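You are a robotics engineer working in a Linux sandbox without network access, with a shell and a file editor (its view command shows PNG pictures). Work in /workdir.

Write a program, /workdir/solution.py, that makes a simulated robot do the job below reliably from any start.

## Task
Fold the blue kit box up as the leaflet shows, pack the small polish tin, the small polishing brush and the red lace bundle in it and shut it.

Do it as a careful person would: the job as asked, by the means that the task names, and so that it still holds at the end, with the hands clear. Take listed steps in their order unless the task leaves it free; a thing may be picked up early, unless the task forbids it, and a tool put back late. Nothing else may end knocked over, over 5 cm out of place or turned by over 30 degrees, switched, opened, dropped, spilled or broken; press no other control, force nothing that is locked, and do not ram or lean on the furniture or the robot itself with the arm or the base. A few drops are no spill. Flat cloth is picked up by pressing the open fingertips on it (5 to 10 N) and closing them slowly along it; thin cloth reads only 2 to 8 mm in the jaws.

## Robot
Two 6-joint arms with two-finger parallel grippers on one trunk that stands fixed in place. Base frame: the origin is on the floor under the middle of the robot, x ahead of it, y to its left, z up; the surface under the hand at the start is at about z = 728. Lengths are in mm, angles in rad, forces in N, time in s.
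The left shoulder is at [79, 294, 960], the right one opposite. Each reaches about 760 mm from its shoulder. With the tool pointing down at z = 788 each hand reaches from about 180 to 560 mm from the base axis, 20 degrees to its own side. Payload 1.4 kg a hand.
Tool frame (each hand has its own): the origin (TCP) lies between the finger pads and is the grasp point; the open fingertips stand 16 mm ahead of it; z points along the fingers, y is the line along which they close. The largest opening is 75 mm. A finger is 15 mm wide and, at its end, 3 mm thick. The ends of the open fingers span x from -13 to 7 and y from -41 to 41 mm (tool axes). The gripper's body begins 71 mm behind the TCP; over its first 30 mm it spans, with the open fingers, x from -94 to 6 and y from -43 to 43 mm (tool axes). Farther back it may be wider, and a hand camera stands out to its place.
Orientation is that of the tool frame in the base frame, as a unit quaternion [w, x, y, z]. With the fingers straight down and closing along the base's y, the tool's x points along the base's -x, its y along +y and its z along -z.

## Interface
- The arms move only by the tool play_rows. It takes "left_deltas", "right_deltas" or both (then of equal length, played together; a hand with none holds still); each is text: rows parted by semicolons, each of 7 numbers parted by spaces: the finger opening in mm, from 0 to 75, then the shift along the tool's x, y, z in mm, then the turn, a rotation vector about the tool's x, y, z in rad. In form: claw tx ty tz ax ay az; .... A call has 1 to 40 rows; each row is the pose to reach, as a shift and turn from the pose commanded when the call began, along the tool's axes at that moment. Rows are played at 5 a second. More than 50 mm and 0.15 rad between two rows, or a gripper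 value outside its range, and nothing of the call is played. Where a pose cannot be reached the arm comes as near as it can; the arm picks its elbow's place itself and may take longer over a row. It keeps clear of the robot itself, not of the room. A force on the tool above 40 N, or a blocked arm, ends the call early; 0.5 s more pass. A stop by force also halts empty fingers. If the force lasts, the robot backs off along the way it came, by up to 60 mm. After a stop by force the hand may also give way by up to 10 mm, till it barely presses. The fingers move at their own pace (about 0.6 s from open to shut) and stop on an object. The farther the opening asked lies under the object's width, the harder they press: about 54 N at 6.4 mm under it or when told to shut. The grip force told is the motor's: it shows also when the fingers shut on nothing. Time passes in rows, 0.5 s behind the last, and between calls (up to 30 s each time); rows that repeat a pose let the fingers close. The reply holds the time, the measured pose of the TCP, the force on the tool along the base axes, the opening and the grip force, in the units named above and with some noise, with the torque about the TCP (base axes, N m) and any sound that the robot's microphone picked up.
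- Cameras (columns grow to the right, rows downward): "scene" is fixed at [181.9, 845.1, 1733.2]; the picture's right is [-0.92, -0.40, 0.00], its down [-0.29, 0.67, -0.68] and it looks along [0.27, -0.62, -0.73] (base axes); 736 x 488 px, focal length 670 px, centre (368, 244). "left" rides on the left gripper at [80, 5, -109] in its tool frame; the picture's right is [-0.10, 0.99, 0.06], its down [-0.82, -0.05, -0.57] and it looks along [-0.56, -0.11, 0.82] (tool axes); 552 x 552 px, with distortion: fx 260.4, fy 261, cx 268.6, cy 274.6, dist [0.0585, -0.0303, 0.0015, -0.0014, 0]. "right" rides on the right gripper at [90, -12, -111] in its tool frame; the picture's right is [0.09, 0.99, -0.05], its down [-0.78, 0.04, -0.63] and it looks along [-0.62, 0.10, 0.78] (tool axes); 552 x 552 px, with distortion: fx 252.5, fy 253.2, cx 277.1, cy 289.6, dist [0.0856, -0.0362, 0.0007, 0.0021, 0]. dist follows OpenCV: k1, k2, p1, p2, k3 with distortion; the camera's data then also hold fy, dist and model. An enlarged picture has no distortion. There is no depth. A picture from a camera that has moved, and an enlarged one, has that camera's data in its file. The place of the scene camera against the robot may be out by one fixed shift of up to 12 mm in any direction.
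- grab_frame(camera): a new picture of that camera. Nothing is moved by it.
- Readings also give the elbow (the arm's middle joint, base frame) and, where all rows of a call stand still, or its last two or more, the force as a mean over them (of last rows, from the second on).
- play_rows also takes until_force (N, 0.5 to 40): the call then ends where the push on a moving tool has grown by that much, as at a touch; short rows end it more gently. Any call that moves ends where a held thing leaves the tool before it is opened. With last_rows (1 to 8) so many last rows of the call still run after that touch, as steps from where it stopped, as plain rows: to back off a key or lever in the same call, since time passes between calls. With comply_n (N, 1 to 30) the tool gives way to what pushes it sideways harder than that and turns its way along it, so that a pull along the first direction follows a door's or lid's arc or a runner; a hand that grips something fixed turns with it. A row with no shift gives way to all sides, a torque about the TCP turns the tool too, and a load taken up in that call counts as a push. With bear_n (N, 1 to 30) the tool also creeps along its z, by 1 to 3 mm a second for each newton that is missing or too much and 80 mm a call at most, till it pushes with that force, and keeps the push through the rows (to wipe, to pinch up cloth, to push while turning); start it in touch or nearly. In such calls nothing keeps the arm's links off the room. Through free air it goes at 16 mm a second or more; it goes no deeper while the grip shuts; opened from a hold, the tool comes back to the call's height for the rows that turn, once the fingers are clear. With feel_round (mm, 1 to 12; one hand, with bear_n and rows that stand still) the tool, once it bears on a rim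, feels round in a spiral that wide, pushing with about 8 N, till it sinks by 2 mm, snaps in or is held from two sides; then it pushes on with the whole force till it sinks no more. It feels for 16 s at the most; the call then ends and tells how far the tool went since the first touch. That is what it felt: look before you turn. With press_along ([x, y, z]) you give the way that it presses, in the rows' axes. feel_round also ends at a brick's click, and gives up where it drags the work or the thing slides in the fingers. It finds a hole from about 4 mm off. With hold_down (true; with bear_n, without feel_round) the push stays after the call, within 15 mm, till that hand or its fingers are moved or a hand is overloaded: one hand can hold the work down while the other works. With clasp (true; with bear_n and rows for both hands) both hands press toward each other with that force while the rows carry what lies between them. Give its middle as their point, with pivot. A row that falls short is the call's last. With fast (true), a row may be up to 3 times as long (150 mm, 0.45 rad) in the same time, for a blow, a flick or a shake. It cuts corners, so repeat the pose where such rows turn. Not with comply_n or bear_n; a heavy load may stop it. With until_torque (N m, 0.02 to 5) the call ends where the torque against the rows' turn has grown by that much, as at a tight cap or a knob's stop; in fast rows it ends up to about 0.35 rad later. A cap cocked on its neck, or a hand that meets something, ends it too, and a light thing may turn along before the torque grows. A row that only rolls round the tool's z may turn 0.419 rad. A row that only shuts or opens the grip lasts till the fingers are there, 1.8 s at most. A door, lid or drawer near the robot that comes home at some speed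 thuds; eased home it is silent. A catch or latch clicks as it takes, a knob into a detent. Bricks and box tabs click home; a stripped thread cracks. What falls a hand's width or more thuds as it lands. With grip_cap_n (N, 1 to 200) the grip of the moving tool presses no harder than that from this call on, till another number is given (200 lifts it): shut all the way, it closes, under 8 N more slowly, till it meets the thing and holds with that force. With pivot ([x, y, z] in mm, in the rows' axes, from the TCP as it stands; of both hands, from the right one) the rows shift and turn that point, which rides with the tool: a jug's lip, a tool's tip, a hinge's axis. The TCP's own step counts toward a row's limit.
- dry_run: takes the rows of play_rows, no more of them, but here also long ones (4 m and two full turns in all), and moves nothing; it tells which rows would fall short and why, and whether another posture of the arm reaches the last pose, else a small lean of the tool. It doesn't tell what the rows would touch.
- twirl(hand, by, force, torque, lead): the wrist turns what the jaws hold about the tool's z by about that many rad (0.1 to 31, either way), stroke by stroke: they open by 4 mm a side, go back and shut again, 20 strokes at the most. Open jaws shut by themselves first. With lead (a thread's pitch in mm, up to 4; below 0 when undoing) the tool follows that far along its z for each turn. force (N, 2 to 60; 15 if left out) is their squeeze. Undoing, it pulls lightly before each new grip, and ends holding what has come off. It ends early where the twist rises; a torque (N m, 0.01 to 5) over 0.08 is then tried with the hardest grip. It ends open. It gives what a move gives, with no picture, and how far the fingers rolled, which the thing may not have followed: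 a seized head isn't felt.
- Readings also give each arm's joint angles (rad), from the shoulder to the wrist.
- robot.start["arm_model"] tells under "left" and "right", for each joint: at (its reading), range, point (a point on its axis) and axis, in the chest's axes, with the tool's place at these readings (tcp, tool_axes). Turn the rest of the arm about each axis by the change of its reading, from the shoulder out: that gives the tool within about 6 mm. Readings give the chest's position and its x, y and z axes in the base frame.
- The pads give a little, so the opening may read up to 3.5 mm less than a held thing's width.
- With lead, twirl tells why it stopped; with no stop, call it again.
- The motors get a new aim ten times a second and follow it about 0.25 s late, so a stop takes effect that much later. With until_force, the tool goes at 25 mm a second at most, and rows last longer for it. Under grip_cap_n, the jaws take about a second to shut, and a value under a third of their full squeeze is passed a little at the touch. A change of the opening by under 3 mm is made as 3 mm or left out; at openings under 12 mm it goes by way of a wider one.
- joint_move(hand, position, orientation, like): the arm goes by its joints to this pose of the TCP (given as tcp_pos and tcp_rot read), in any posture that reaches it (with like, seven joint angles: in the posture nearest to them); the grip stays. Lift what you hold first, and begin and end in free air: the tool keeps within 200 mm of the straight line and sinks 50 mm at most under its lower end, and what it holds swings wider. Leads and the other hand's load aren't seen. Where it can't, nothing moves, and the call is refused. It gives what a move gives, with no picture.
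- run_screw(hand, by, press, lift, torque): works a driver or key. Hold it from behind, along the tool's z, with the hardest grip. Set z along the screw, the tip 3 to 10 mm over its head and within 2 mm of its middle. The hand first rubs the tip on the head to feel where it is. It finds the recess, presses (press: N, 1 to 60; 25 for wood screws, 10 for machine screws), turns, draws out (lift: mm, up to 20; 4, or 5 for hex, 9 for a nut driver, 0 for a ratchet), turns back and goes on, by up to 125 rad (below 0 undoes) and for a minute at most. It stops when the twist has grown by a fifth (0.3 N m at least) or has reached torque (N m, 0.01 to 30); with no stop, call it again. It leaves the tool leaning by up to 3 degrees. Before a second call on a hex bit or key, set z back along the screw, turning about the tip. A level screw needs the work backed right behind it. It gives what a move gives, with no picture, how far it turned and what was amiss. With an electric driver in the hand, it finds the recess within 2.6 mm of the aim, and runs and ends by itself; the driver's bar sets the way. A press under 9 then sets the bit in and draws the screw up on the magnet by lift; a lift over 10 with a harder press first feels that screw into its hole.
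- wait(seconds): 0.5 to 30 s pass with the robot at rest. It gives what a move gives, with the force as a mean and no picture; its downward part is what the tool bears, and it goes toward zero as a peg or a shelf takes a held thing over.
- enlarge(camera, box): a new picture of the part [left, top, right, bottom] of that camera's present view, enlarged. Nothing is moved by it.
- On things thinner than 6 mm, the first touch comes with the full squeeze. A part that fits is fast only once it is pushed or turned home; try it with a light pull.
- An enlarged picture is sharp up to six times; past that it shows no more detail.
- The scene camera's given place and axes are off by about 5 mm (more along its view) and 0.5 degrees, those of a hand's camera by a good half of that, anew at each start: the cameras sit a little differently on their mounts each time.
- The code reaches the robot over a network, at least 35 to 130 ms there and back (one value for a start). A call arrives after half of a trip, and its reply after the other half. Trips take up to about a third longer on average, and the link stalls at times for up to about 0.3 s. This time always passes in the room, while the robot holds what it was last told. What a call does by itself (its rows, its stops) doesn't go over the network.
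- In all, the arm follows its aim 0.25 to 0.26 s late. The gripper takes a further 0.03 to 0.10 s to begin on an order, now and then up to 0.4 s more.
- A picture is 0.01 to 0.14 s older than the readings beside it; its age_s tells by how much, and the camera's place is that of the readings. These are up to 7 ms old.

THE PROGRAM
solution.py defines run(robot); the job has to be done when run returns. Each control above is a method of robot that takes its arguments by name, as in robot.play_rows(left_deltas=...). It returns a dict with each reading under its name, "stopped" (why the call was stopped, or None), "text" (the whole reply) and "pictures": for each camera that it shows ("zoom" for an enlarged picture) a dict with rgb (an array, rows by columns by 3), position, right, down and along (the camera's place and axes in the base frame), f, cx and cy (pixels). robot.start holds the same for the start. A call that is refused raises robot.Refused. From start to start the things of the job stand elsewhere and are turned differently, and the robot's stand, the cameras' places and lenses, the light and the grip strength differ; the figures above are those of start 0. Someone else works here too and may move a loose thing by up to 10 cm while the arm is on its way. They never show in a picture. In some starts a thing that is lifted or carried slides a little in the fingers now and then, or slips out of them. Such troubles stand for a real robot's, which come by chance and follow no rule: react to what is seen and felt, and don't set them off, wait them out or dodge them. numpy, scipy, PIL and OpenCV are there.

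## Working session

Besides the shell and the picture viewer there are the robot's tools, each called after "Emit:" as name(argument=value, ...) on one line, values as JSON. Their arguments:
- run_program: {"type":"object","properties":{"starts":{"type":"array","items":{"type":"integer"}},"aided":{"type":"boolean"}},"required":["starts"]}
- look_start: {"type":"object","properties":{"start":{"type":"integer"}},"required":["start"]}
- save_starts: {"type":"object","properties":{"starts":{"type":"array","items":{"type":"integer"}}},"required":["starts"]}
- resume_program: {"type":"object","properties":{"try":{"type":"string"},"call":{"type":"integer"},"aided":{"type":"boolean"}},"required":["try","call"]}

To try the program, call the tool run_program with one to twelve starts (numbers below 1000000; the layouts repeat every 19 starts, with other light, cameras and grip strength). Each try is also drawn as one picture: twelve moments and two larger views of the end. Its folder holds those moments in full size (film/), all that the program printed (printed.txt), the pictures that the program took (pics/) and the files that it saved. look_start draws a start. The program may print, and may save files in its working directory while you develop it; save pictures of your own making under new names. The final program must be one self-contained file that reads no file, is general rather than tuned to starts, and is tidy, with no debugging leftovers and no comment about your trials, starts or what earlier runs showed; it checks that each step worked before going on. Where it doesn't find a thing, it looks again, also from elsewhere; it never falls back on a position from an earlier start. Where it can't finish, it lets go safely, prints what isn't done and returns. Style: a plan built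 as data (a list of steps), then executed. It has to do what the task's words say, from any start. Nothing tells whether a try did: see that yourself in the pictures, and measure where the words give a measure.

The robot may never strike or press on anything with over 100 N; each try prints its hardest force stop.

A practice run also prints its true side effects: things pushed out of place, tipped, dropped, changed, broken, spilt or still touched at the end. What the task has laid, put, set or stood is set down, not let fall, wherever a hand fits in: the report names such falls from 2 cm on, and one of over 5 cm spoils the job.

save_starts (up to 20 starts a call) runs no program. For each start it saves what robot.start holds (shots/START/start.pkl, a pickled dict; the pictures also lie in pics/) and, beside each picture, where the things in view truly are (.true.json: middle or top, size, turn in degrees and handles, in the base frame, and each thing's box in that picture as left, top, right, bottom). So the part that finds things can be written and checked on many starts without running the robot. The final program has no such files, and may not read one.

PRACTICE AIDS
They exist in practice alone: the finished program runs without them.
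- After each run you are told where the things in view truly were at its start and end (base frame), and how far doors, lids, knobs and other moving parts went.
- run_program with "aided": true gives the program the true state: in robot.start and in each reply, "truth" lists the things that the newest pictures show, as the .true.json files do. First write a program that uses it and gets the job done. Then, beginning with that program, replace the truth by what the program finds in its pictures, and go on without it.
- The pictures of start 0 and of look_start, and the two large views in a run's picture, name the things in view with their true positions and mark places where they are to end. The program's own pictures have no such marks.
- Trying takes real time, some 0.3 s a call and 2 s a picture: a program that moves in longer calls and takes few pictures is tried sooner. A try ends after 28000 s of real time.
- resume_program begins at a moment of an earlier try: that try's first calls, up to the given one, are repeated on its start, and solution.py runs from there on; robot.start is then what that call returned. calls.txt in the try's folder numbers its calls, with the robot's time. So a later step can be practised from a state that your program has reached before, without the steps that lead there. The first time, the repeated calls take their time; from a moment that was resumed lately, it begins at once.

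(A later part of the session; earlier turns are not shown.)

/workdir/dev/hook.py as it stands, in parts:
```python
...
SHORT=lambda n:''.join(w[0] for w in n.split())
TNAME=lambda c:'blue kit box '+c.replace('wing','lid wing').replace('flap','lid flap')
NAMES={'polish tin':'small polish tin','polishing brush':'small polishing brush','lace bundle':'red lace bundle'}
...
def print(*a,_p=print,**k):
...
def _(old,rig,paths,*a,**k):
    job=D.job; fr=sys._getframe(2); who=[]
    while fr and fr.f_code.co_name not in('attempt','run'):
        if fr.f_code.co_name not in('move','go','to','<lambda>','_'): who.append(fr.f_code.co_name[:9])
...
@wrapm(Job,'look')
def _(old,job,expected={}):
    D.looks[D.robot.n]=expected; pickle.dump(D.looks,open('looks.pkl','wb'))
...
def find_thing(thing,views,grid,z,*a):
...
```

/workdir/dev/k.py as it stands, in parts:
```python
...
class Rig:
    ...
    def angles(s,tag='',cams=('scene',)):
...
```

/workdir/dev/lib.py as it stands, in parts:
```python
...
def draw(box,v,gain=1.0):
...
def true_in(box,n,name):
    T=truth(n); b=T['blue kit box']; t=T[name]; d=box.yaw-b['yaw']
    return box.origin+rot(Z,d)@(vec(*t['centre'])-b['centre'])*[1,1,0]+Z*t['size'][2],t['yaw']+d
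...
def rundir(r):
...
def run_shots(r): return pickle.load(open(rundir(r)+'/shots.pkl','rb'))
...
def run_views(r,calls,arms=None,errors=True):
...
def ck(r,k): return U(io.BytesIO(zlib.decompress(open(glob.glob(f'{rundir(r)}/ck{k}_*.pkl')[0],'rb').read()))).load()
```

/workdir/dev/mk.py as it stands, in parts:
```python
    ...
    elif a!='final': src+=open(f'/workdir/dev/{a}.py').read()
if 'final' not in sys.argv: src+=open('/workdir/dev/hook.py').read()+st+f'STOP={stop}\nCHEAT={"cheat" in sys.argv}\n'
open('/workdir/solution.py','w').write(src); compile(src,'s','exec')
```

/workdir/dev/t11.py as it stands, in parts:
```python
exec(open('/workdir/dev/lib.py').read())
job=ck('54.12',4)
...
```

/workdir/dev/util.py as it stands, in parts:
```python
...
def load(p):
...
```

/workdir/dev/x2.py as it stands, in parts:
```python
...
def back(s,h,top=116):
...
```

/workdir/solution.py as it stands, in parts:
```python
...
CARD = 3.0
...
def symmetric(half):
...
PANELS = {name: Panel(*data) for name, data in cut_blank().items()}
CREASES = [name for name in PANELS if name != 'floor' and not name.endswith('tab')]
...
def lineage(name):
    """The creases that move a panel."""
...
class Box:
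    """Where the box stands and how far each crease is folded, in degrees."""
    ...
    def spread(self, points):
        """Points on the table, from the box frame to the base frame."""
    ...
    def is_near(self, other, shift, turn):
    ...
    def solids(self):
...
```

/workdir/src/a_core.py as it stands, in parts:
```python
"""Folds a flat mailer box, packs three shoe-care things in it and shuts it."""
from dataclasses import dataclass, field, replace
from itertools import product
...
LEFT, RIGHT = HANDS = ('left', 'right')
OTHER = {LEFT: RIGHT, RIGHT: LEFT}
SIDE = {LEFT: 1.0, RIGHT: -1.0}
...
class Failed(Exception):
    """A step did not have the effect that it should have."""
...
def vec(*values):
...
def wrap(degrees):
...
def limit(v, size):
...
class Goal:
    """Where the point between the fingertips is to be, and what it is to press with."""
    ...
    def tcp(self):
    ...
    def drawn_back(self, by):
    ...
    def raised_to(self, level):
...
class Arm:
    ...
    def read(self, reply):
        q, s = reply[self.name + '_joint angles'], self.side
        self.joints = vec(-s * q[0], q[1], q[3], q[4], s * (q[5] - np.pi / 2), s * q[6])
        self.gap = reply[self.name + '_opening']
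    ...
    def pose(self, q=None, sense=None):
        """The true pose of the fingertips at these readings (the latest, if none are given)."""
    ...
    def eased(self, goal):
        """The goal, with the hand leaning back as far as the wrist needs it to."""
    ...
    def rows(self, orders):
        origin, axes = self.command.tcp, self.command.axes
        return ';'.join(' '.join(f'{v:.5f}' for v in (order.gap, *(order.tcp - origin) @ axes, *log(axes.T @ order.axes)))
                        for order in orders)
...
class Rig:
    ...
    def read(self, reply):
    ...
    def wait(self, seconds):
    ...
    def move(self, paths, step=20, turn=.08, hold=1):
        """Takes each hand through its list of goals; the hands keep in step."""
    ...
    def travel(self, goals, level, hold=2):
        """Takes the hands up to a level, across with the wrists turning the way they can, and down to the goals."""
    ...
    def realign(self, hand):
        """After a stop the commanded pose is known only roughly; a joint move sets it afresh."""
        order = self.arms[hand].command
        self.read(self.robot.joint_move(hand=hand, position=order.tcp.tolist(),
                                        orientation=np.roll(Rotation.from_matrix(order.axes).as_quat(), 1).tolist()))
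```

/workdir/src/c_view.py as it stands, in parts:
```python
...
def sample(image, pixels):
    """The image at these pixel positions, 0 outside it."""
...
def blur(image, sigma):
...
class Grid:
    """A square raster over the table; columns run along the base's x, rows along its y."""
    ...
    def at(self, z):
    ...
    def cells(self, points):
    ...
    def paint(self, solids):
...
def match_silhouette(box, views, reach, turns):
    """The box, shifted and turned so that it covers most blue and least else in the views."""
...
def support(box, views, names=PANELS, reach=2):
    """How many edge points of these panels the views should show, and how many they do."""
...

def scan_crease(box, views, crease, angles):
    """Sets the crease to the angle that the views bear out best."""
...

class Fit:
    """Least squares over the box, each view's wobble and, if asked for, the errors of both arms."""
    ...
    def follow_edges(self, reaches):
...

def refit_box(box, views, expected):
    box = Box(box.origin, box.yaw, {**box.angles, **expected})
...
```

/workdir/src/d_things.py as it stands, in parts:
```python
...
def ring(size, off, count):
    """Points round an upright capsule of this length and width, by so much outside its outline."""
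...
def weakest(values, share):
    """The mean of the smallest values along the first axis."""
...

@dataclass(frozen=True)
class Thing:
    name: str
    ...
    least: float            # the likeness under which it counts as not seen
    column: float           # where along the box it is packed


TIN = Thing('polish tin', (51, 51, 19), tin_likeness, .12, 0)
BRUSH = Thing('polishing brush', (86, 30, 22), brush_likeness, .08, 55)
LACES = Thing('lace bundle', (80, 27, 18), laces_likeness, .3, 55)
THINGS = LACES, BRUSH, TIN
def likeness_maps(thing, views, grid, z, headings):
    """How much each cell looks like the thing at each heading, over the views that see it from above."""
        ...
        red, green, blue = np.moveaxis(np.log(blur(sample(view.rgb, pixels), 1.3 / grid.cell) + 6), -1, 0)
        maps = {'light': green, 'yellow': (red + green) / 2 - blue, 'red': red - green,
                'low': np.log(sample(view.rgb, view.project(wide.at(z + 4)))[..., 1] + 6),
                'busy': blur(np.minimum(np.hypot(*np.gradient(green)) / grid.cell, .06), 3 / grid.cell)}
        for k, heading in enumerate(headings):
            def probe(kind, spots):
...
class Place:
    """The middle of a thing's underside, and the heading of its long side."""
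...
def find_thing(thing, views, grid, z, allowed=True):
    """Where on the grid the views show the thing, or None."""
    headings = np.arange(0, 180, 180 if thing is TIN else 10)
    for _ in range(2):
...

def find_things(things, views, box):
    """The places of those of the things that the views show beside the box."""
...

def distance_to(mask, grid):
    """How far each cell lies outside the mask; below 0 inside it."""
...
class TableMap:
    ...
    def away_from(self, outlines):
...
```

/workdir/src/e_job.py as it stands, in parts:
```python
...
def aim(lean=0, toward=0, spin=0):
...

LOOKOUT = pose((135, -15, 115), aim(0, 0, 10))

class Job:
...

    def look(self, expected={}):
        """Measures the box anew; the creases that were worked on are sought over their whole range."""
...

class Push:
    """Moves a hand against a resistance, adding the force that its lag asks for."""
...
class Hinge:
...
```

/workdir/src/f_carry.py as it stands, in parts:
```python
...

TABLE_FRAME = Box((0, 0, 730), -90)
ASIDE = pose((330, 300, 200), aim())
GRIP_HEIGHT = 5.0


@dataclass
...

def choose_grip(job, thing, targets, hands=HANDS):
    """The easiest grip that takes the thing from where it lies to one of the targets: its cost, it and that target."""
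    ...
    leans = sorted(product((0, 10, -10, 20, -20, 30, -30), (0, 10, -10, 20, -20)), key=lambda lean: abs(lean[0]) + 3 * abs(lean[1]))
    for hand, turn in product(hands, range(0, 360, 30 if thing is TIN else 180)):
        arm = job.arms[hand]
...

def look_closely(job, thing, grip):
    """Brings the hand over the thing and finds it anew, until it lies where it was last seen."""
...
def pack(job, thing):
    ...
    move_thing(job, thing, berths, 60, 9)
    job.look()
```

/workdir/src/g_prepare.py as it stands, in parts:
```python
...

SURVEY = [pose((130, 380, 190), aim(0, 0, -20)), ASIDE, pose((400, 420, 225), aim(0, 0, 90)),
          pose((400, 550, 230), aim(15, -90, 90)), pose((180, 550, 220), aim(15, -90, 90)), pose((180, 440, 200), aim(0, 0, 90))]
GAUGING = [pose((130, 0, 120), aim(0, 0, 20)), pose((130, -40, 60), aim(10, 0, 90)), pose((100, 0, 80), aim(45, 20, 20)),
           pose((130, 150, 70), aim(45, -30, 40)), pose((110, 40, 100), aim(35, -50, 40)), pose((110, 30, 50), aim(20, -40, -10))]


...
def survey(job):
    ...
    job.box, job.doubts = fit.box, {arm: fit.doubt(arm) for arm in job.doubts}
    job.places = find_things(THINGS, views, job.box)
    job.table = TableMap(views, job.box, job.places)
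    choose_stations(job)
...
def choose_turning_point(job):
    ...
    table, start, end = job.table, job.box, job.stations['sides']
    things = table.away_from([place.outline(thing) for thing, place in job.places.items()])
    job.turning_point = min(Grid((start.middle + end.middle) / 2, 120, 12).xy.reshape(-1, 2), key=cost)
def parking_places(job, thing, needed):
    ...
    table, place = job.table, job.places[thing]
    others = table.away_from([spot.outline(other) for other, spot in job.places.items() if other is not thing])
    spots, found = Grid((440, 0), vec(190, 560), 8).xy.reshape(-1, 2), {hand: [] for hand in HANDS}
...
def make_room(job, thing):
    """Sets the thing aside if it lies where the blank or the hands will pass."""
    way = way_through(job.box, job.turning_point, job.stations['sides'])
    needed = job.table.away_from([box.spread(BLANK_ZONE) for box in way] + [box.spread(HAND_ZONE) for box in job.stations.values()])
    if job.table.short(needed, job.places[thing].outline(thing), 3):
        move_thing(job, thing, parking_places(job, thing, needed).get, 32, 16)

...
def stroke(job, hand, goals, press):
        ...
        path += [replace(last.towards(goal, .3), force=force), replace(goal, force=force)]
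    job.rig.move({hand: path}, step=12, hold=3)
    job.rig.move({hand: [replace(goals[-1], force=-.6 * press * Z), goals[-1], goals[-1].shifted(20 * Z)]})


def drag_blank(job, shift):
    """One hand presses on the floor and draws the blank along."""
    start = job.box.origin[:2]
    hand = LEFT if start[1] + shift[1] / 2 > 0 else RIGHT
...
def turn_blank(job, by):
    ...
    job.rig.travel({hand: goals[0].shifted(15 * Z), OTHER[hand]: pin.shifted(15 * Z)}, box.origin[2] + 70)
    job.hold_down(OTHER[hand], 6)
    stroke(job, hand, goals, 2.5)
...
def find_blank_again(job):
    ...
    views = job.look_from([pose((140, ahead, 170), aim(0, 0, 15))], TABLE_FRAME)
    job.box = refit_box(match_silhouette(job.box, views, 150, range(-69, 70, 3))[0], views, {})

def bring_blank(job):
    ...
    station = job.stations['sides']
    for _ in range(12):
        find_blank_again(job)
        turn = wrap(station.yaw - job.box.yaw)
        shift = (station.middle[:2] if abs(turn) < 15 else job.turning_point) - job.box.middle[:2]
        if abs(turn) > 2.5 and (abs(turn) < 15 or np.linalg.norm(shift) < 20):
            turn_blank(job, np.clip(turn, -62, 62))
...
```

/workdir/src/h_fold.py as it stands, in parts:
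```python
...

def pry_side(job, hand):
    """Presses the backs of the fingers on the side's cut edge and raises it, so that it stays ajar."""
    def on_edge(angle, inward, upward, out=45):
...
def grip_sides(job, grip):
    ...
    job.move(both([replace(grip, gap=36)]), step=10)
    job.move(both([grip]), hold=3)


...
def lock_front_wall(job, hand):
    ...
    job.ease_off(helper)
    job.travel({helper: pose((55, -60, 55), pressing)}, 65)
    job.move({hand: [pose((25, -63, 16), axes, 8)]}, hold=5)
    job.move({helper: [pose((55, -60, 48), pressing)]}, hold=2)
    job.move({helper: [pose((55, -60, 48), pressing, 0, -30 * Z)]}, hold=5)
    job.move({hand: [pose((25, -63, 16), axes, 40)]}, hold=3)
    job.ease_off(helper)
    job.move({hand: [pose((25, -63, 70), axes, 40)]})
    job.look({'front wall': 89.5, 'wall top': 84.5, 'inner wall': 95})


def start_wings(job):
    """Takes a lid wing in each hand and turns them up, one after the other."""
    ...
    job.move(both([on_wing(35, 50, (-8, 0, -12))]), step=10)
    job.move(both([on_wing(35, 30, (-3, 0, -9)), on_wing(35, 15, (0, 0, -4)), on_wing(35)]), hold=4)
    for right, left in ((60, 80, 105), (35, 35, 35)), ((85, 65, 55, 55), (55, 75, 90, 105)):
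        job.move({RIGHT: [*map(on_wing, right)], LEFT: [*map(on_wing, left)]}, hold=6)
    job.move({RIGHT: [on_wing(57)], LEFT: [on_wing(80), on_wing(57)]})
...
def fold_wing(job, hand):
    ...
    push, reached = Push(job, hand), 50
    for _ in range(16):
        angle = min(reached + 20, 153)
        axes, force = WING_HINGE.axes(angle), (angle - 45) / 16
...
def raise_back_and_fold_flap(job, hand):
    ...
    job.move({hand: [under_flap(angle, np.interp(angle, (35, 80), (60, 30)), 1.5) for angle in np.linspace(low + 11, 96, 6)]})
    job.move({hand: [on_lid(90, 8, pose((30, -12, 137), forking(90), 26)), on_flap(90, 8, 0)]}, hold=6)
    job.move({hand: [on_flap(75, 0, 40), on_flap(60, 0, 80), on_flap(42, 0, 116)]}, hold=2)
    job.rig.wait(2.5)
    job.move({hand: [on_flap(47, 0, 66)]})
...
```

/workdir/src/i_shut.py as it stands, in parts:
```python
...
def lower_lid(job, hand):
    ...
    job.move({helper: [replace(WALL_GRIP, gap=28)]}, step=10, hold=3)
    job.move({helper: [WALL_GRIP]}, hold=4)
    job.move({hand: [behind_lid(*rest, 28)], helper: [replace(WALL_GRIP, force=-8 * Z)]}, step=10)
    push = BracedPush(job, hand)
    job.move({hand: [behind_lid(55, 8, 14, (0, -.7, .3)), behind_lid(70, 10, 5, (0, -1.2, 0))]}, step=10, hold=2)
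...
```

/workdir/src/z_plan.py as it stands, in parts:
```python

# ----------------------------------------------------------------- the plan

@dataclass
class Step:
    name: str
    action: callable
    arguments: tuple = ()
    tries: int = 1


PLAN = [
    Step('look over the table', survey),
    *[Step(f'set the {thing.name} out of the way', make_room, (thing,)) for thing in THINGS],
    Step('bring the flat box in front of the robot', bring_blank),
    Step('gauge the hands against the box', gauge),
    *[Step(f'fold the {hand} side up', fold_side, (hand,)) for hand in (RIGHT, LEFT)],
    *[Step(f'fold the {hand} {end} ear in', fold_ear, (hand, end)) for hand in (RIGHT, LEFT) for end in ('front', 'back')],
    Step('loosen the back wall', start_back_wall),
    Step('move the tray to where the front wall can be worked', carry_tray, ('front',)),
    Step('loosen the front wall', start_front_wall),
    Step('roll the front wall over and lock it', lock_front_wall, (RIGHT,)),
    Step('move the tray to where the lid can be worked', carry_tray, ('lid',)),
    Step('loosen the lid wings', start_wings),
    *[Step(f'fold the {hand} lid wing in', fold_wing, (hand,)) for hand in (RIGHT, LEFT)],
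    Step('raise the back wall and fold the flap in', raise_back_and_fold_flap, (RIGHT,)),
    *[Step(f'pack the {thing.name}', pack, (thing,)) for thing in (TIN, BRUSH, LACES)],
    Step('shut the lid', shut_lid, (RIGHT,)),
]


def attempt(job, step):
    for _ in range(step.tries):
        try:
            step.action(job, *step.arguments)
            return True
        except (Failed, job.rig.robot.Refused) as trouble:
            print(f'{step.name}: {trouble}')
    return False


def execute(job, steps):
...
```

```bash
cd /workdir; python3 - <<'E'
s=open('src/g_prepare.py').read()
s=s.replace('''    job.rig.move({hand: path}, step=12, hold=3)
    job.rig.move({hand: [replace(goals[-1], force=-.6''','''    job.rig.move({hand: path}, step=12, hold=3)
    arm = job.arms[hand]
    for _ in range(3):
        lag = (goals[-1].tip - arm.pose()[0]) * (1, 1, 0)
        if np.linalg.norm(lag) > 4:
            job.rig.move({hand: [replace(arm.goal, tip=arm.goal.tip + limit(lag, 15))]}, step=6, hold=2)
    job.rig.move({hand: [replace(goals[-1], force=-.6''')
s=s.replace("job.hold_down(OTHER[hand], 6)","job.hold_down(OTHER[hand], 8)")
s=s.replace("for _ in range(12):\n        find_blank_again","for _ in range(16):\n        find_blank_again").replace("np.linalg.norm(shift) < 20","np.linalg.norm(shift) < 30").replace("abs(turn) > 2.5","abs(turn) > 3")
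open('src/g_prepare.py','w').write(s)
E
cat > dev/t12.py <<'E'
exec(open('/workdir/dev/lib.py').read())
TNAME=lambda c:'blue kit box '+c.replace('wing','lid wing').replace('flap','lid flap')
SHORT=lambda n:''.join(w[0] for w in n.split())
r=sys.argv[1]
S=run_shots(r); looks=pickle.load(open(rundir(r)+'/looks.pkl','rb')); N=sorted(looks)
for i,n in enumerate(N):
    calls=[c for c in S if c>n][:2]; arms,views=run_views(r,calls)
    t=time.time(); b=refit_box(views[0].box,views,looks[n]); t1=time.time()-t; t=time.time(); due,met=support(b,views); t2=time.time()-t
    out='%d %d/%d %.2f t%.2f %.3f'%(n,met,due,met/due,t1,t2)
    for c in looks[n]: out+=' %s %d/%d'%(SHORT(c),*support(b,views,[c])[::-1])
    if i+1<len(N):
        e=looks[N[i+1]]; b2=refit_box(b,views,e); out+='  | wrong:'
        for c in e: out+=' %s=%.0f %d/%d'%(SHORT(c),b2.angles[c],*support(b2,views,[c])[::-1])
    print(out)
E
python3 dev/t12.py 54.9
```

```text
99 438/446 0.98 t0.18 0.031 rs 89/90 rfe 34/36 rbe 25/25  | wrong: ls=86 0/84 lfe=-12 5/43 lbe=-13 0/24
133 444/462 0.96 t0.18 0.032 ls 77/84 lfe 38/45 lbe 23/24  | wrong: rfe=84 10/23
146 467/492 0.95 t0.19 0.033 rfe 31/41  | wrong: rbe=88 0/9
159 395/457 0.86 t0.17 0.032 rbe 9/10  | wrong: lfe=85 10/32
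172 379/472 0.80 t0.17 0.032 lfe 34/43  | wrong: lbe=88 1/11
185 362/441 0.82 t0.19 0.032 lbe 9/10  | wrong: bw=16 0/7
196 271/421 0.64 t0.18 0.031 bw 8/8  | wrong: fw=11 31/43 ls=87 78/89 rs=89 87/89
207 414/437 0.95 t0.18 0.032 fw 34/35 ls 81/87 rs 87/88  | wrong: fw=94 5/100 wt=85 2/2 iw=95 0/0
237 326/343 0.95 t0.19 0.033 fw 96/99 wt 7/7 iw 0/1  | wrong: lw=54 13/18 rw=54 9/15
248 332/353 0.94 t0.18 0.031 lw 17/17 rw 18/18  | wrong: rw=99 1/10
264 316/331 0.95 t0.17 0.031 rw 9/9  | wrong: lw=99 2/8
280 309/326 0.95 t0.18 0.031 lw 8/8  | wrong: bw=40 0/8 l=6 0/2 f=61 0/0
294 302/321 0.94 t0.18 0.033 bw 9/9 l 2/2 f 0/0  | wrong:
305 312/326 0.96 t0.18 0.033  | wrong:
316 302/320 0.94 t0.18 0.031  | wrong:
327 305/326 0.94 t0.18 0.032  | wrong: bw=89 0/68 l=94 1/67 f=86 0/1
374 351/380 0.92 t0.18 0.032 bw 66/67 l 69/69 f 0/2
```

```bash
cd /workdir; cat > dev/t13.py <<'E'
exec(open('/workdir/dev/lib.py').read())
r=sys.argv[1]; S=run_shots(r); looks=pickle.load(open(rundir(r)+'/looks.pkl','rb')); ims=[]
for n in map(int,sys.argv[2:]):
    calls=[c for c in S if c>n][:2]; arms,views=run_views(r,calls); b=refit_box(views[0].box,views,looks[n]); ims.append(np.hstack([draw(b,v) for v in views]))
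Image.fromarray(np.vstack(ims)).save('/workdir/pics/s.png')
E
python3 dev/t13.py 54.9 196 294
```

```text
(no output)
```

View /workdir/pics/s.png

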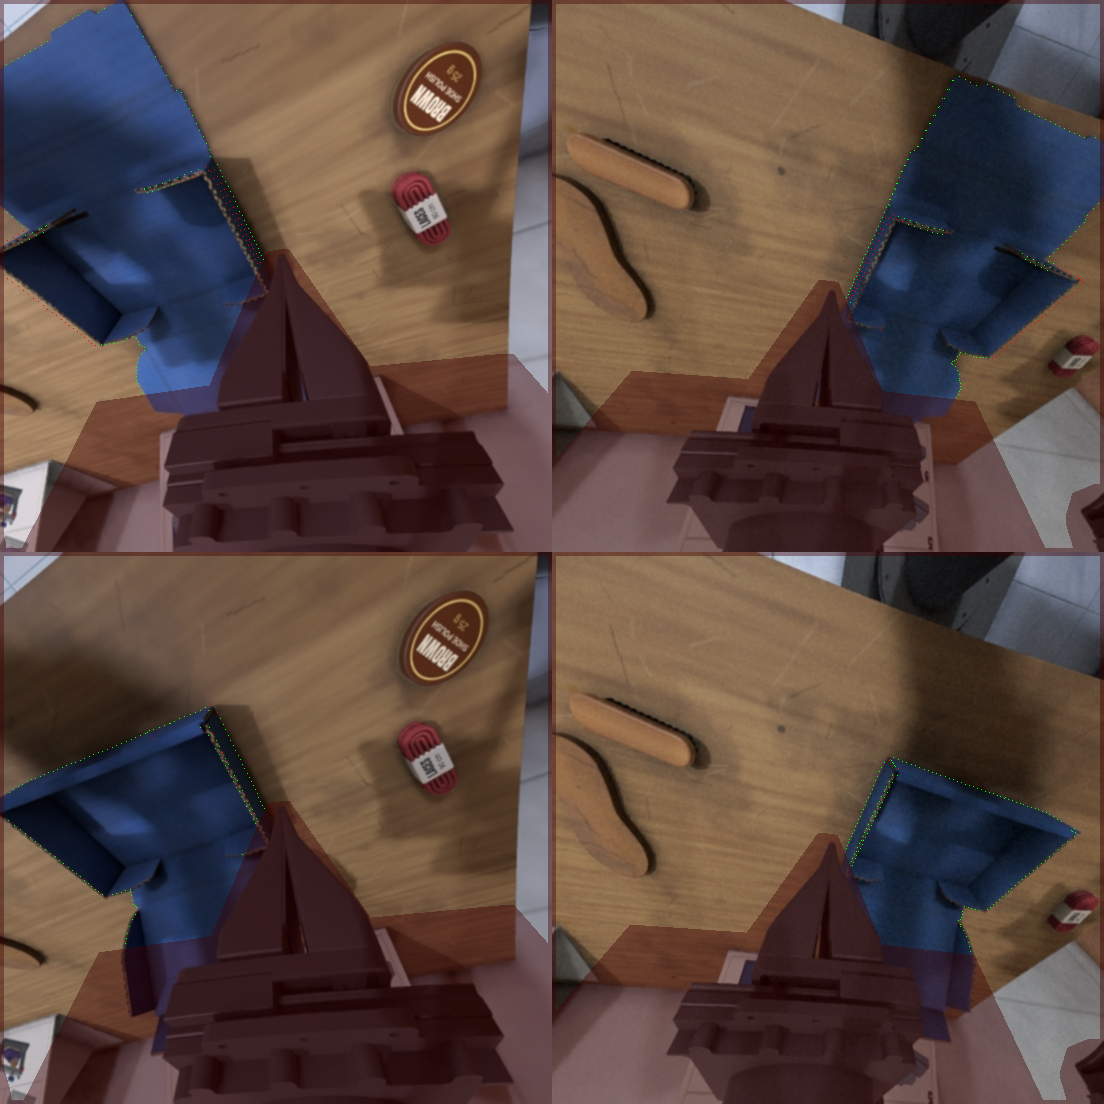

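```bash
cd /workdir
cat > dev/t14.py <<'E'
exec(open('/workdir/dev/lib.py').read())
r=sys.argv[1]; S=run_shots(r); looks=pickle.load(open(rundir(r)+'/looks.pkl','rb')); ims=[]
for n in map(int,sys.argv[2:]):
    calls=[c for c in S if c>n][:2]; arms,views=run_views(r,calls); b=refit_box(views[0].box,views,looks[n]); 
    for th in THINGS:
        g=Grid(b.origin,vec(45,81),3); H=np.arange(0,180,180 if th is TIN else 10); m=likeness_maps(th,views,g,b.origin[2]+3,H); k,*c=np.unravel_index(m.argmax(),m.shape)
        print(n,th.name,'%.2f'%m.max(),H[k],((vec(*g.xy[tuple(c)],0)-b.origin)@b.axes)[:2],end=' | ')
    print()
Image.fromarray(np.hstack([draw(b,v) for v in views])).save('/workdir/pics/s.png')
E
python3 dev/t14.py 54.9 294 305 316 327
```

```text
294 lace bundle -0.05 140 [-79.3  36.2] | 294 polishing brush 0.03 90 [-72.3   6.4] | 294 polish tin 0.02 0 [79.7 38.8] | 
305 lace bundle 0.03 130 [-29.2 -22.1] | 305 polishing brush 0.03 80 [-75.4   9.3] | 305 polish tin 0.15 0 [-0.1  3. ] | 
316 lace bundle 0.13 120 [28.9 31. ] | 316 polishing brush 0.46 0 [53.8  7.9] | 316 polish tin 0.00 0 [ 24.9 -26.1] | 
327 lace bundle 0.53 0 [-48.1   1.3] | 327 polishing brush 0.46 0 [53.8  7.9] | 327 polish tin 0.10 0 [-73.6 -41.6] | 
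```

View /workdir/pics/s.png

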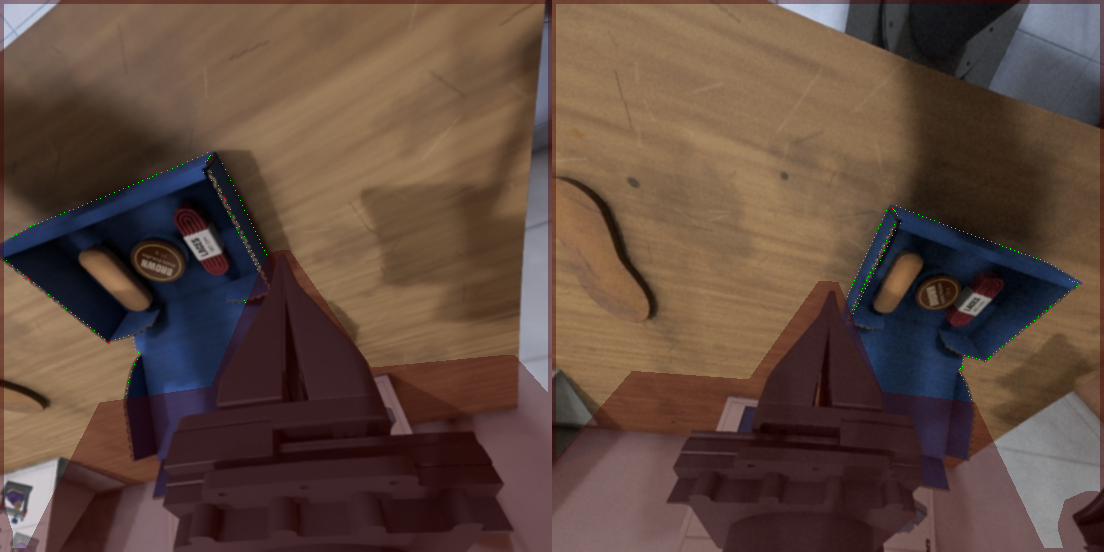

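```bash
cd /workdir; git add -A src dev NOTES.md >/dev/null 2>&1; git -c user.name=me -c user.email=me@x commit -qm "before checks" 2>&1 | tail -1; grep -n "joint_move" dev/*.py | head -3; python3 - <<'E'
import re
def sub(f,a,b,n=1):
    s=open(f).read(); assert a in s,(f,a); open(f,'w').write(s.replace(a,b) if n==0 else s.replace(a,b,n))
def between(f,a,b,new):
    s=open(f).read(); i=s.index(a); j=s.index(b,i) if b else len(s); open(f,'w').write(s[:i]+new+s[j:])
# ---- view
f='src/c_view.py'
between(f,'def scan_crease','class Fit','''def merit(box, views, names=PANELS, reach=2):
    due, met = support(box, views, names, reach)
    return met - .3 * due


def scan_crease(box, views, crease):
    """If the views do not bear out the crease's angle, sets it to the one that they bear out best."""
    names, guess, merits = [n for n in PANELS if crease in lineage(n)], box.angles[crease], {}
    due, met = support(box, views, names)
    if met < .7 * due - 3:
        for box.angles[crease] in np.arange(-24, 125, 4):
            merits[box.angles[crease]] = merit(box, views, names, 3) - .03 * abs(box.angles[crease] - guess)
        box.angles[crease] = float(max(merits, key=merits.get))


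''')
between(f,'def refit_box',None,'''def refit_box(box, views, loose=()):
    """The box, drawn onto the edges near it."""
    box = Box(box.origin, box.yaw, box.angles)
    for view in views:
        view.wobble = np.zeros(6)
    Fit(box, views, [6, 6, .3, 3] + [10 if crease in loose else 4 for crease in CREASES]).follow_edges((10, 7, 5, 3, 3))
    return box


def measure_box(last, views, expected):
    """The box as the views show it; it is sought ever farther from what is expected until it fits."""
    def guesses():
        hoped = Box(last.origin, last.yaw, {**last.angles, **expected})
        yield hoped
        yield match_silhouette(hoped, views, 150, range(-69, 70, 3))[0]
        yield match_silhouette(last, views, 150, range(-69, 70, 3))[0]

    fits = []
    for guess in guesses():
        box = refit_box(guess, views, expected)
        fits.append(Box(box.origin, box.yaw, box.angles))
        for crease in CREASES:
            scan_crease(box, views, crease)
        fits.append(refit_box(box, views))
        best = max(fits[::-1], key=lambda fit: merit(fit, views))
        due, met = support(best, views)
        if met > max(.8 * due, 100):
            break
    if met < max(.45 * due, 100):
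        raise Failed('the box is not seen clearly')
    return best
''')
# ---- things
f='src/d_things.py'
sub(f,'''@dataclass(frozen=True)
class Thing:''','''def packed_likeness(probe, size):
    """Anything of that shape against the blue card."""
    return weakest(probe('bare', ring(size, -5, 20)), .8) - weakest(probe('bare', ring(size, 5, 20)), .8)


@dataclass(frozen=True)
class Thing:''')
sub(f,'''    column: float           # where along the box it is packed
''','''    column: float           # where along the box it is packed

    @property
    def round(self):
        return self.size[0] == self.size[1]
''')
sub(f,"""'red': red - green,
""","""'red': red - green,
                'bare': blur(sample(view.tint, pixels) < .6, 2 / grid.cell),
""")
sub(f,'180 if thing is TIN else 10','180 if thing.round else 10')
between(f,'def find_things','def distance_to','''def find_things(views, box, known):
    """The known places, and those of the other things that the views show beside the box."""
    grid, places = Grid((490, 20), vec(310, 570), 3), dict(known)
    for thing in [thing for thing in THINGS if thing not in known]:
        taken = box.solids() + [place.outline(other) for other, place in places.items()]
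        place = find_thing(thing, views, grid, box.origin[2], distance_to(grid.paint(taken), grid) > 10)
        if place:
            places[thing] = place
    return places


def find_in_box(thing, views, box, others):
    """Where the views show the thing on the box's floor, beside the others' outlines, or None."""
    grid = Grid(box.origin, 90, 3)
    allowed = grid.paint([box.spread(symmetric([(80, -45), (80, 50)]))]) * (distance_to(grid.paint(others), grid) > 9)
    return find_thing(replace(thing, likeness=packed_likeness, least=.55), views, grid, box.origin[2] + CARD, allowed)


''')
# ---- core
f='src/a_core.py'
sub(f,"""        q, s = reply[self.name + '_joint angles'], self.side
""","""        self.posture = [float(angle) for angle in reply[self.name + '_joint angles']]
        q, s = self.posture, self.side
""")
sub(f,"position=order.tcp.tolist(),\n","position=order.tcp.tolist(), like=self.arms[hand].posture,\n")
# ---- job
f='src/e_job.py'
sub(f,"LOOKOUT = pose((135, -15, 115), aim(0, 0, 10))","LOOKOUTS = [pose((140, 100, 150), aim(20, 0, 100)), pose((135, -15, 115), aim(0, 0, 10))]")
between(f,'    def look(self','class Push','''    def look(self, expected):
        """Measures the box anew, beginning with the expected angles of the creases that were worked on."""
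        for _ in range(2):
            last, views = self.box, self.look_from(LOOKOUTS, self.box)
            self.box = measure_box(last, views, expected)
            if self.box.is_near(last, 25, 10):
                break
        return views

    def outlines(self, but=None):
        return [place.outline(thing) for thing, place in self.places.items() if thing is not but]

    def expect_card(self, hands, thickness=CARD):
        for hand in hands:
            if not thickness - 2.2 < self.arms[hand].gap < thickness + 4:
                raise Failed(f'the {hand} jaws read {self.arms[hand].gap:.1f} mm where they should hold {thickness:.0f} mm of card')

    def let_go(self):
        """Stops pressing, opens the jaws and draws the hands back."""
        rests = {hand: Goal(*arm.pose(), arm.goal.gap) for hand, arm in self.arms.items()}
        loose = {hand: replace(rests[hand], gap=min(arm.gap + 14 * (arm.gap > 1), 75)) for hand, arm in self.arms.items()}
        clear = {hand: arm.eased(loose[hand].drawn_back(35).raised_to(TABLE_FRAME.origin[2] + 90)) for hand, arm in self.arms.items()}
        for goals in rests, loose, clear:
            with suppress(Failed, self.rig.robot.Refused):
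                self.rig.move({hand: [goal] for hand, goal in goals.items()}, step=10, hold=3)
        for hand in HANDS:
            with suppress(self.rig.robot.Refused):
                self.rig.realign(hand)


''')
sub(f,"LOOKOUTS = ","TABLE_FRAME = Box((0, 0, 730), -90)\nASIDE = pose((330, 300, 200), aim())\nLOOKOUTS = ")
sub('src/a_core.py','from dataclasses','from contextlib import suppress\nfrom dataclasses')
sub('src/a_core.py',"(order.gap, *(order.tcp","(np.clip(order.gap, 0, 75), *(order.tcp")
# ---- carry
f='src/f_carry.py'
sub(f,"""TABLE_FRAME = Box((0, 0, 730), -90)
ASIDE = pose((330, 300, 200), aim())
""","""SURVEY = [pose((130, 380, 190), aim(0, 0, -20)), ASIDE, pose((400, 420, 225), aim(0, 0, 90)),
          pose((400, 550, 230), aim(15, -90, 90)), pose((180, 550, 220), aim(15, -90, 90)), pose((180, 440, 200), aim(0, 0, 90))]
SEARCH = [pose((130, 320, 190), aim(0, 0, 60)), pose((260, 400, 190), aim()), pose((480, 330, 200), aim()),
          pose((500, 500, 225), aim(0, 0, 30)), pose((290, 580, 215), aim(15, -90, 20)), pose((130, 520, 200), aim(10, -90, 20))]
""")
sub(f,"30 if thing is TIN else 180","30 if thing.round else 180")
between(f,'def look_closely',None,'''def seek(job, rounds=(SURVEY, SEARCH)):
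    """Looks over the table, and from other places in each round, as long as a thing's place is not known."""
    for poses in rounds:
        if len(job.places) < len(THINGS):
            job.places = find_things(job.look_from(poses, TABLE_FRAME), job.box, job.places)
    missing = [thing.name for thing in THINGS if thing not in job.places]
    if missing:
        raise Failed('not seen: ' + ', '.join(missing))


def lies_as_seen(job, thing, grip):
    """Brings the hand over the thing and finds it anew."""
    arm, last = job.arms[grip.hand], job.places[thing]
    job.rig.travel({grip.hand: arm.eased(grip.goal(last, 75, 65)), OTHER[grip.hand]: placed(TABLE_FRAME, OTHER[grip.hand], ASIDE)},
                   last.at[2] + 100, hold=4)
    views, grid = job.snap([grip.hand]), Grid(last.at, 120, 3)
    del job.places[thing]
    if last.at[2] > job.box.origin[2] + CARD / 2 and np.linalg.norm(last.at - job.box.origin) < 100:
        place = find_in_box(thing, views, job.box, job.outlines())
    else:
        place = find_thing(thing, views, grid, job.box.origin[2], distance_to(grid.paint(job.outlines()), grid) > 5)
    if not place:
        raise Failed(f'the {thing.name} is no longer where it was seen')
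    place.heading = last.heading + (0 if thing.round else wrap(2 * (place.heading - last.heading)) / 2)
    job.places[thing] = place
    return np.linalg.norm(place.at - last.at) < 25 and abs(place.heading - last.heading) < 12


def set_down(job, thing, grip, place, height, spare):
    """Takes the held thing to the place at this height, lowers it and opens the jaws by the spare."""
    arm = job.arms[grip.hand]
    job.rig.travel({grip.hand: grip.goal(place, 0, 12)}, grip.goal(place, 0, height).tip[2])
    job.rig.move({grip.hand: [grip.goal(place)]}, step=5, hold=2)
    if arm.gap > 10:
        job.places[thing] = place
    opening = min(arm.gap + spare, 75)
    job.rig.move({grip.hand: [grip.goal(place, opening)]}, hold=3)
    job.rig.move({grip.hand: [arm.eased(grip.goal(place, opening, 60))]}, step=12)


def move_thing(job, thing, targets, height, spare, gate=None):
    """Carries the thing to the easiest of the targets; it is kept low as far as the gate."""
    seek(job)
    for _ in range(4):
        _, grip, target = choose_grip(job, thing, targets)
        if lies_as_seen(job, thing, grip):
            break
    hand, place, level = grip.hand, job.places[thing], replace(grip, roll=0)
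    arm, wide = job.arms[hand], min(thing.size[1] + 28, 75)
    job.rig.move({hand: [arm.eased(grip.goal(place, wide, 30)), grip.goal(place, wide)]}, step=10, hold=2)
    if arm.pose()[0][2] > arm.goal.tip[2] + 9:
        raise Failed(f'the fingers do not get down beside the {thing.name}')
    job.rig.move({hand: [grip.goal(place)]}, hold=5)
    if not 10 < arm.gap < thing.size[1] + 8:
        raise Failed(f'the {thing.name} is not between the fingers')
    del job.places[thing]
    try:
        if gate:
            job.rig.travel({hand: level.goal(Place(gate(place), target.heading), 0, LOW)}, grip.goal(place, 0, LOW).tip[2], hold=0)
        set_down(job, thing, level, target, height, spare)
    except Failed:
        job.rig.wait(1)
        if arm.gap > 10 and thing not in job.places:
            set_down(job, thing, grip, place, height, spare)
        raise
    if thing not in job.places:
        raise Failed(f'the {thing.name} slipped out')


def is_packed(job, thing):
    """Whether the thing lies on the box's floor, clear of where the wings and the flap go."""
    if thing not in job.places:
        return False
    outline = (job.places[thing].outline(thing) - job.box.origin[:2]) @ job.box.axes[:2, :2]
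    return (np.abs(outline - (0, 5)) < (88, 59)).all()


def berths(job, thing, hand):
    """The best free spot for the thing in the box, at the headings that it may have there."""
    def cost(option):
        x, y, turn = option
        outline = Place(job.box.spread(vec(x, y)), job.box.yaw + turn).outline(thing)
        room = min([sample(others, grid.cells(outline)).min(), 14])
        return min(abs(x + SIDE[hand] * thing.column), abs(abs(x) - thing.column) + 10) + abs(y - 4) + (90 - turn) - 15 * room

    grid = Grid(job.box.origin, 130, 2)
    others = distance_to(grid.paint(job.outlines(thing)), grid)
    x, y, turn = min([*product(range(-60, 61, 5), [4], [90]), *product(range(-35, 36, 5), range(-26, 35, 10), [0])], key=cost)
    turns = sorted(range(-150, 181, 30), key=abs) if thing.round else (0, 180)
    return [Place(job.box.origin + job.box.axes @ (x, y, CARD), job.box.yaw + turn + more) for more in turns]


def pack(job, thing):
    def gate(place):
        return job.box.origin + job.box.axes @ (175 * np.sign((place.at - job.box.origin) @ job.box.axes[:, 0]), -10, 0)

    def check():
        views = job.look({})
        place = find_in_box(thing, views, job.box, job.outlines(thing))
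        job.places.pop(thing, None)
        if place:
            job.places[thing] = place

    if thing not in job.places:
        check()
    seek(job)
    if not is_packed(job, thing):
        outside = np.linalg.norm(job.places[thing].at - job.box.origin) > 190
        move_thing(job, thing, {hand: berths(job, thing, hand) for hand in HANDS}.get, 58, 10, gate if outside else None)
        check()
    if not is_packed(job, thing):
        raise Failed(f'the {thing.name} is not seen lying well inside the box')
''')
sub(f,"GRIP_HEIGHT = 5.0\n","GRIP_HEIGHT = 5.0\nLOW = 32.0                                  # things are carried this high over the table\n")
sub(f,"def choose_grip(job, thing, targets, hands=HANDS):","def choose_grip(job, thing, targets):")
sub(f,"product(hands, range","product(HANDS, range")
# ---- prepare
f='src/g_prepare.py'
between(f,'SURVEY = [','GAUGING','')
sub(f,"    job.places = find_things(THINGS, views, job.box)\n","    job.places = find_things(views, job.box, {})\n    seek(job, [SEARCH])\n")
sub(f,"table.away_from([place.outline(thing) for thing, place in job.places.items()])","table.away_from(job.outlines())")
sub(f,"table.away_from([spot.outline(other) for other, spot in job.places.items() if other is not thing])","table.away_from(job.outlines(thing))")
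sub(f,'''will pass."""
''','''will pass."""
    seek(job)
''')
sub(f,".get, 32, 16)",".get, LOW, 16)")
sub(f,"refit_box(match_silhouette(job.box, views, 150, range(-69, 70, 3))[0], views, {})","refit_box(match_silhouette(job.box, views, 170, range(-69, 70, 3))[0], views)")
# ---- fold
f='src/h_fold.py'
s=open(f).read(); s=re.sub(r"    job\.look\(\{.+\}\)\n","",s); s=s.replace("job.look()","job.look({})"); open(f,'w').write(s)
sub(f,"    pry_side(job, hand)\n","    if job.box.angles[hand + ' side'] < 14:\n        pry_side(job, hand)\n")
sub(f,"    job.move(both([grip]), hold=3)\n","    job.move(both([grip]), hold=4)\n    job.expect_card(HANDS)\n")
sub(f,"on_wing(35)]), hold=4)\n","on_wing(35)]), hold=4)\n    job.expect_card(HANDS)\n")
sub(f,"on_flap(90, 8, 0)]}, hold=6)\n","on_flap(90, 8, 0)]}, hold=6)\n    job.expect_card([hand])\n")
between(f,"    job.travel({helper: pose((55, -60, 55), pressing)}, 65)","    job.move({hand: [pose((25, -63, 70)",'''    job.travel({helper: pose((55, -60, 55), pressing)}, 65)
    clicks = job.rig.clicks
    for press in 30, 32, 34:
        job.move({hand: [pose((25, -63, 16), axes, 8)]}, hold=5)
        job.move({helper: [pose((55, -60, 48), pressing)]}, hold=2)
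        job.move({helper: [pose((55, -60, 48), pressing, 0, -press * Z)]}, hold=5)
        job.move({hand: [pose((25, -63, 16), axes, 40)]}, hold=3)
        job.ease_off(helper)
        if job.rig.clicks >= clicks + 2:
            break
''')
f='src/i_shut.py'
s=open(f).read(); s=re.sub(r"    job\.look\(\{.+\}\)\n","",s); open(f,'w').write(s)
sub(f,"    job.move({helper: [WALL_GRIP]}, hold=4)\n","    job.move({helper: [WALL_GRIP]}, hold=4)\n    job.expect_card([helper], 3 * CARD)\n")
open('src/z_plan.py','w').write('''

# ----------------------------------------------------------------- the plan

@dataclass
class Step:
    name: str
    action: callable
    arguments: tuple = ()
    creases: dict = field(default_factory=dict)     # the least, the likely and the greatest angle after the step
    tries: int = 3


FOLDING_ORDER = RIGHT, LEFT
PLAN = [
    Step('look over the table', survey),
    *[Step(f'set the {thing.name} out of the way', make_room, (thing,), tries=5) for thing in THINGS],
    Step('bring the flat box in front of the robot', bring_blank),
    Step('gauge the hands against the box', gauge),
    *[Step(f'fold the {hand} side up', fold_side, (hand,),
           {hand + ' side': (70, 82, 105), hand + ' front ear': (-60, -13, 60), hand + ' back ear': (-60, -13, 60)}, tries=5)
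      for hand in FOLDING_ORDER],
    *[Step(f'fold the {hand} {end} ear in', fold_ear, (hand, end), {f'{hand} {end} ear': (72, 87, 115)})
      for hand in FOLDING_ORDER for end in ('front', 'back')],
    Step('loosen the back wall', start_back_wall, (), {'back wall': (12, 18, 50)}),
    Step('move the tray to where the front wall can be worked', carry_tray, ('front',)),
    Step('loosen the front wall', start_front_wall, (), {'front wall': (13, 21, 60)}),
    Step('roll the front wall over and lock it', lock_front_wall, (RIGHT,),
         {'front wall': (82, 89.5, 98), 'wall top': (60, 84, 110), 'inner wall': (75, 95, 120)}),
    Step('move the tray to where the lid can be worked', carry_tray, ('lid',)),
    Step('loosen the lid wings', start_wings, (), {hand + ' wing': (35, 54, 125) for hand in HANDS}),
    *[Step(f'fold the {hand} lid wing in', fold_wing, (hand,), {hand + ' wing': (87, 96, 125)}) for hand in FOLDING_ORDER],
    Step('raise the back wall and fold the flap in', raise_back_and_fold_flap, (RIGHT,),
         {'back wall': (25, 41, 70), 'lid': (-15, 2, 30), 'flap': (48, 63, 100)}),
    *[Step(f'pack the {thing.name}', pack, (thing,), tries=6) for thing in (TIN, BRUSH, LACES)],
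    Step('shut the lid', shut_lid, (RIGHT,), {'back wall': (80, 88, 96), 'lid': (85, 92, 102), 'flap': (70, 88, 110)}),
]


def check_creases(job, step):
    job.look({crease: likely for crease, (_, likely, _) in step.creases.items()})
    for crease, (least, _, greatest) in step.creases.items():
        if not least <= job.box.angles[crease] <= greatest:
            raise Failed(f'the {crease} stands at {job.box.angles[crease]:.0f} degrees')


def succeeds(job, step, action, *arguments):
    try:
        action(job, *arguments)
        return True
    except (Failed, job.rig.robot.Refused) as trouble:
        print(f'{step.name}: {trouble}')
        job.let_go()
        return False


def attempt(job, step):
    """Folding steps are judged by the angles that they leave; the other steps check themselves."""
    for _ in range(step.tries):
        done = succeeds(job, step, step.action, *step.arguments)
        if succeeds(job, step, check_creases, step) if step.creases else done:
            return True
    return False


def execute(job, steps):
    for index, step in enumerate(steps):
        if not attempt(job, step):
            print('Not done:', '; '.join(left.name for left in steps[index:]))
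            return
    print('The box is folded, packed and shut.')


def run(robot):
    execute(Job(robot), PLAN)
''')
sub('dev/hook.py',"def _(old,job,expected={}):","def _(old,job,expected):")
sub('dev/hook.py',"not in('attempt','run')","not in('succeeds','attempt','run')")
E
python3 dev/mk.py; python3 -m pyflakes solution.py 2>&1 | head
```

```text
bash: line 357: git: command not found
dev/fake.py:13:    wait=joint_move=grab_frame=enlarge=play_rows
dev/x1.py:105:    r=s.rig.read(s.rig.robot.joint_move(hand=h,position=(p-TIP*R[:,2]).tolist(),orientation=np.roll(Rotation.from_matrix(R).as_quat(),1).tolist()))
python3.13: No module named pyflakes
```

```bash
cd /workdir; mkdir -p bak; cp -r src bak/a; cat > dev/t12.py <<'E'
exec(open('/workdir/dev/lib.py').read())
TNAME=lambda c:'blue kit box '+c.replace('wing','lid wing').replace('flap','lid flap')
SHORT=lambda n:''.join(w[0] for w in n.split())
r=sys.argv[1]
S=run_shots(r); looks=pickle.load(open(rundir(r)+'/looks.pkl','rb')); N=sorted(looks); per=int(sys.argv[2])
def show(last,views,e):
    t=time.time()
    try: b=measure_box(last,views,e)
    except Failed as x: return str(x)
    due,met=support(b,views); T=views[0].T
    return '%.2f %.0fs'%(met/due,time.time()-t)+''.join(' %s=%.0f/%.0f'%(SHORT(c),b.angles[c],T[TNAME(c)]['now']) for c in CREASES if TNAME(c) in T and abs(b.angles[c]-T[TNAME(c)]['now'])>5)
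for i,n in enumerate(N):
    if len(sys.argv)>3 and str(n) not in sys.argv[3:]: continue
    calls=[c for c in S if c>n][:per]; arms,views=run_views(r,calls); last=views[0].box
    print(n,show(last,views,looks[n]),'| moved',show(Box(last.origin+(25,-30,0),last.yaw+14,last.angles),views,looks[n]),'| wrong',show(measure_box(last,views,looks[n]),views,looks[N[min(i+1,len(N)-1)]]),flush=True)
E
python3 dev/t12.py 54.9 2
cat > dev/t14.py <<'E'
exec(open('/workdir/dev/lib.py').read())
r=sys.argv[1]; S=run_shots(r); looks=pickle.load(open(rundir(r)+'/looks.pkl','rb')); job=ck(r,21); job.places={}
for n,th in zip((305,316,327),(TIN,BRUSH,LACES)):
    print([((p[0].at-job.box.origin)@job.box.axes,p[0].heading) for p in (berths(job,th,h) for h in HANDS)])
    for m in n-11,n:
        calls=[c for c in S if c>m][:2]; arms,views=run_views(r,calls); b=job.box
        p=find_in_box(th,views,b,job.outlines()); 
        print(m,th.name,p and ((p.at-b.origin)@b.axes,p.heading,likeness_maps(replace(th,likeness=packed_likeness),views,Grid(p.at,3,1),p.at[2],[p.heading]).max()))
    job.places[th]=p; print(is_packed(job,th))
E
python3 dev/t14.py 54.9
```

```text
99 0.98 1s | moved 0.98 4s | wrong 0.91 1s lfe=-12/0 lbe=-13/0
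133 0.96 1s | moved 0.97 5s | wrong 0.97 1s
146 0.96 1s | moved 0.95 5s | wrong 0.96 1s
159 0.89 1s | moved 0.88 5s | wrong 0.91 1s
172 0.83 1s | moved 0.83 5s | wrong 0.83 1s
185 0.85 1s | moved 0.85 4s | wrong 0.85 1s
196 0.92 1s | moved 0.92 5s | wrong 0.92 1s
207 0.94 1s | moved 0.95 5s | wrong 0.86 1s wt=85/1 iw=96/1
237 0.95 1s | moved 0.94 4s | wrong 0.92 1s rw=55/0 lw=53/0
248 0.94 1s | moved 0.94 5s | wrong 0.95 1s rw=28/54
264 0.96 1s | moved 0.96 4s | wrong 0.95 1s lfe=85/90 lw=20/54
280 0.95 1s | moved 0.95 4s | wrong 0.94 1s l=7/-0 f=61/0
294 0.95 1s lw=95/89 | moved 0.95 3s lw=96/89 | wrong 0.95 1s rw=100/95 lw=94/89
305 0.95 1s l=6/1 rw=100/95 lw=94/89 | moved 0.96 3s rw=100/95 lw=94/89 | wrong 0.96 1s l=7/1 rw=101/95
316 0.94 1s rw=100/95 lw=95/89 | moved 0.94 3s rw=100/95 lw=95/89 | wrong 0.94 1s rw=100/95 lw=94/89
327 0.93 1s rw=100/95 lw=95/89 | moved 0.93 4s rw=100/95 lw=94/89 | wrong 0.89 1s bw=-23/41 l=93/1 f=86/65 rw=100/95 lw=94/89
374 0.92 1s rw=100/95 lw=95/89 | moved 0.92 4s rw=100/95 lw=95/89 | wrong 0.90 1s rw=100/95 lw=95/89
[(array([-0.,  4.,  3.]), np.float64(-2.0265592712304255)), (array([-0.,  4.,  3.]), np.float64(-2.0265592712304255))]
294 polish tin None
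305 polish tin (array([0.9, 3. , 3. ]), np.int64(-8), np.float64(0.8161896913114491))
True
[(array([-55.,   4.,   3.]), np.float64(-2.0265592712304255)), (array([55.,  4.,  3.]), np.float64(-2.0265592712304255))]
305 polishing brush None
316 polishing brush (array([56.7,  9. ,  3. ]), np.int64(4), np.float64(0.7508904327873905))
True
[(array([-55.,   4.,   3.]), np.float64(-2.0265592712304255)), (array([-55.,   4.,   3.]), np.float64(-2.0265592712304255))]
316 lace bundle None
327 lace bundle (array([-52.1,   1.2,   3. ]), np.int64(-8), np.float64(0.7321634769650378))
True
```

```bash
cd /workdir; cat > dev/ed.py <<'E'
import re,os
os.chdir('/workdir')
def sub(f,a,b,n=1):
    s=open(f).read(); assert a in s,(f,a); open(f,'w').write(s.replace(a,b) if n==0 else s.replace(a,b,n))
def between(f,a,b,new):
    s=open(f).read(); i=s.index(a); j=s.index(b,i) if b else len(s); open(f,'w').write(s[:i]+new+s[j:])
A,B,C,D,E,F,G,H,I,P=['src/'+f for f in sorted(os.listdir('src')) if f.endswith('.py')]
E
python3 - <<'E'
exec(open('/workdir/dev/ed.py').read())
between(C,'def measure_box',None,'''def measure_box(last, views, expected):
    """The box as the views show it: folded as expected or as before, in its place or, failing that, moved."""
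    hoped, fits = Box(last.origin, last.yaw, {**last.angles, **expected}), []
    for moved in False, True:
        for guess in (last, hoped) if expected else (last,):
            box = refit_box(match_silhouette(guess, views, 150, range(-69, 70, 3))[0] if moved else guess, views, expected)
            fits.append(Box(box.origin, box.yaw, box.angles))
            for crease in CREASES:
                scan_crease(box, views, crease)
            fits.append(refit_box(box, views))
        best = max(fits[::-1], key=lambda fit: merit(fit, views))
        due, met = support(best, views)
        if met > max(.75 * due, 100):
            break
    if met < max(.45 * due, 100):
        raise Failed('the box is not seen clearly')
    return best
''')
E
python3 dev/t12.py 54.9 2 207 237 327; python3 dev/mk.py
```

```text
207 0.95 2s | moved 0.95 10s | wrong 0.94 2s
237 0.95 3s | moved 0.94 13s | wrong 0.95 1s
327 0.93 1s rw=100/95 lw=95/89 | moved 0.93 4s rw=100/95 lw=94/89 | wrong 0.93 2s l=6/1 rw=100/95 lw=94/89
```

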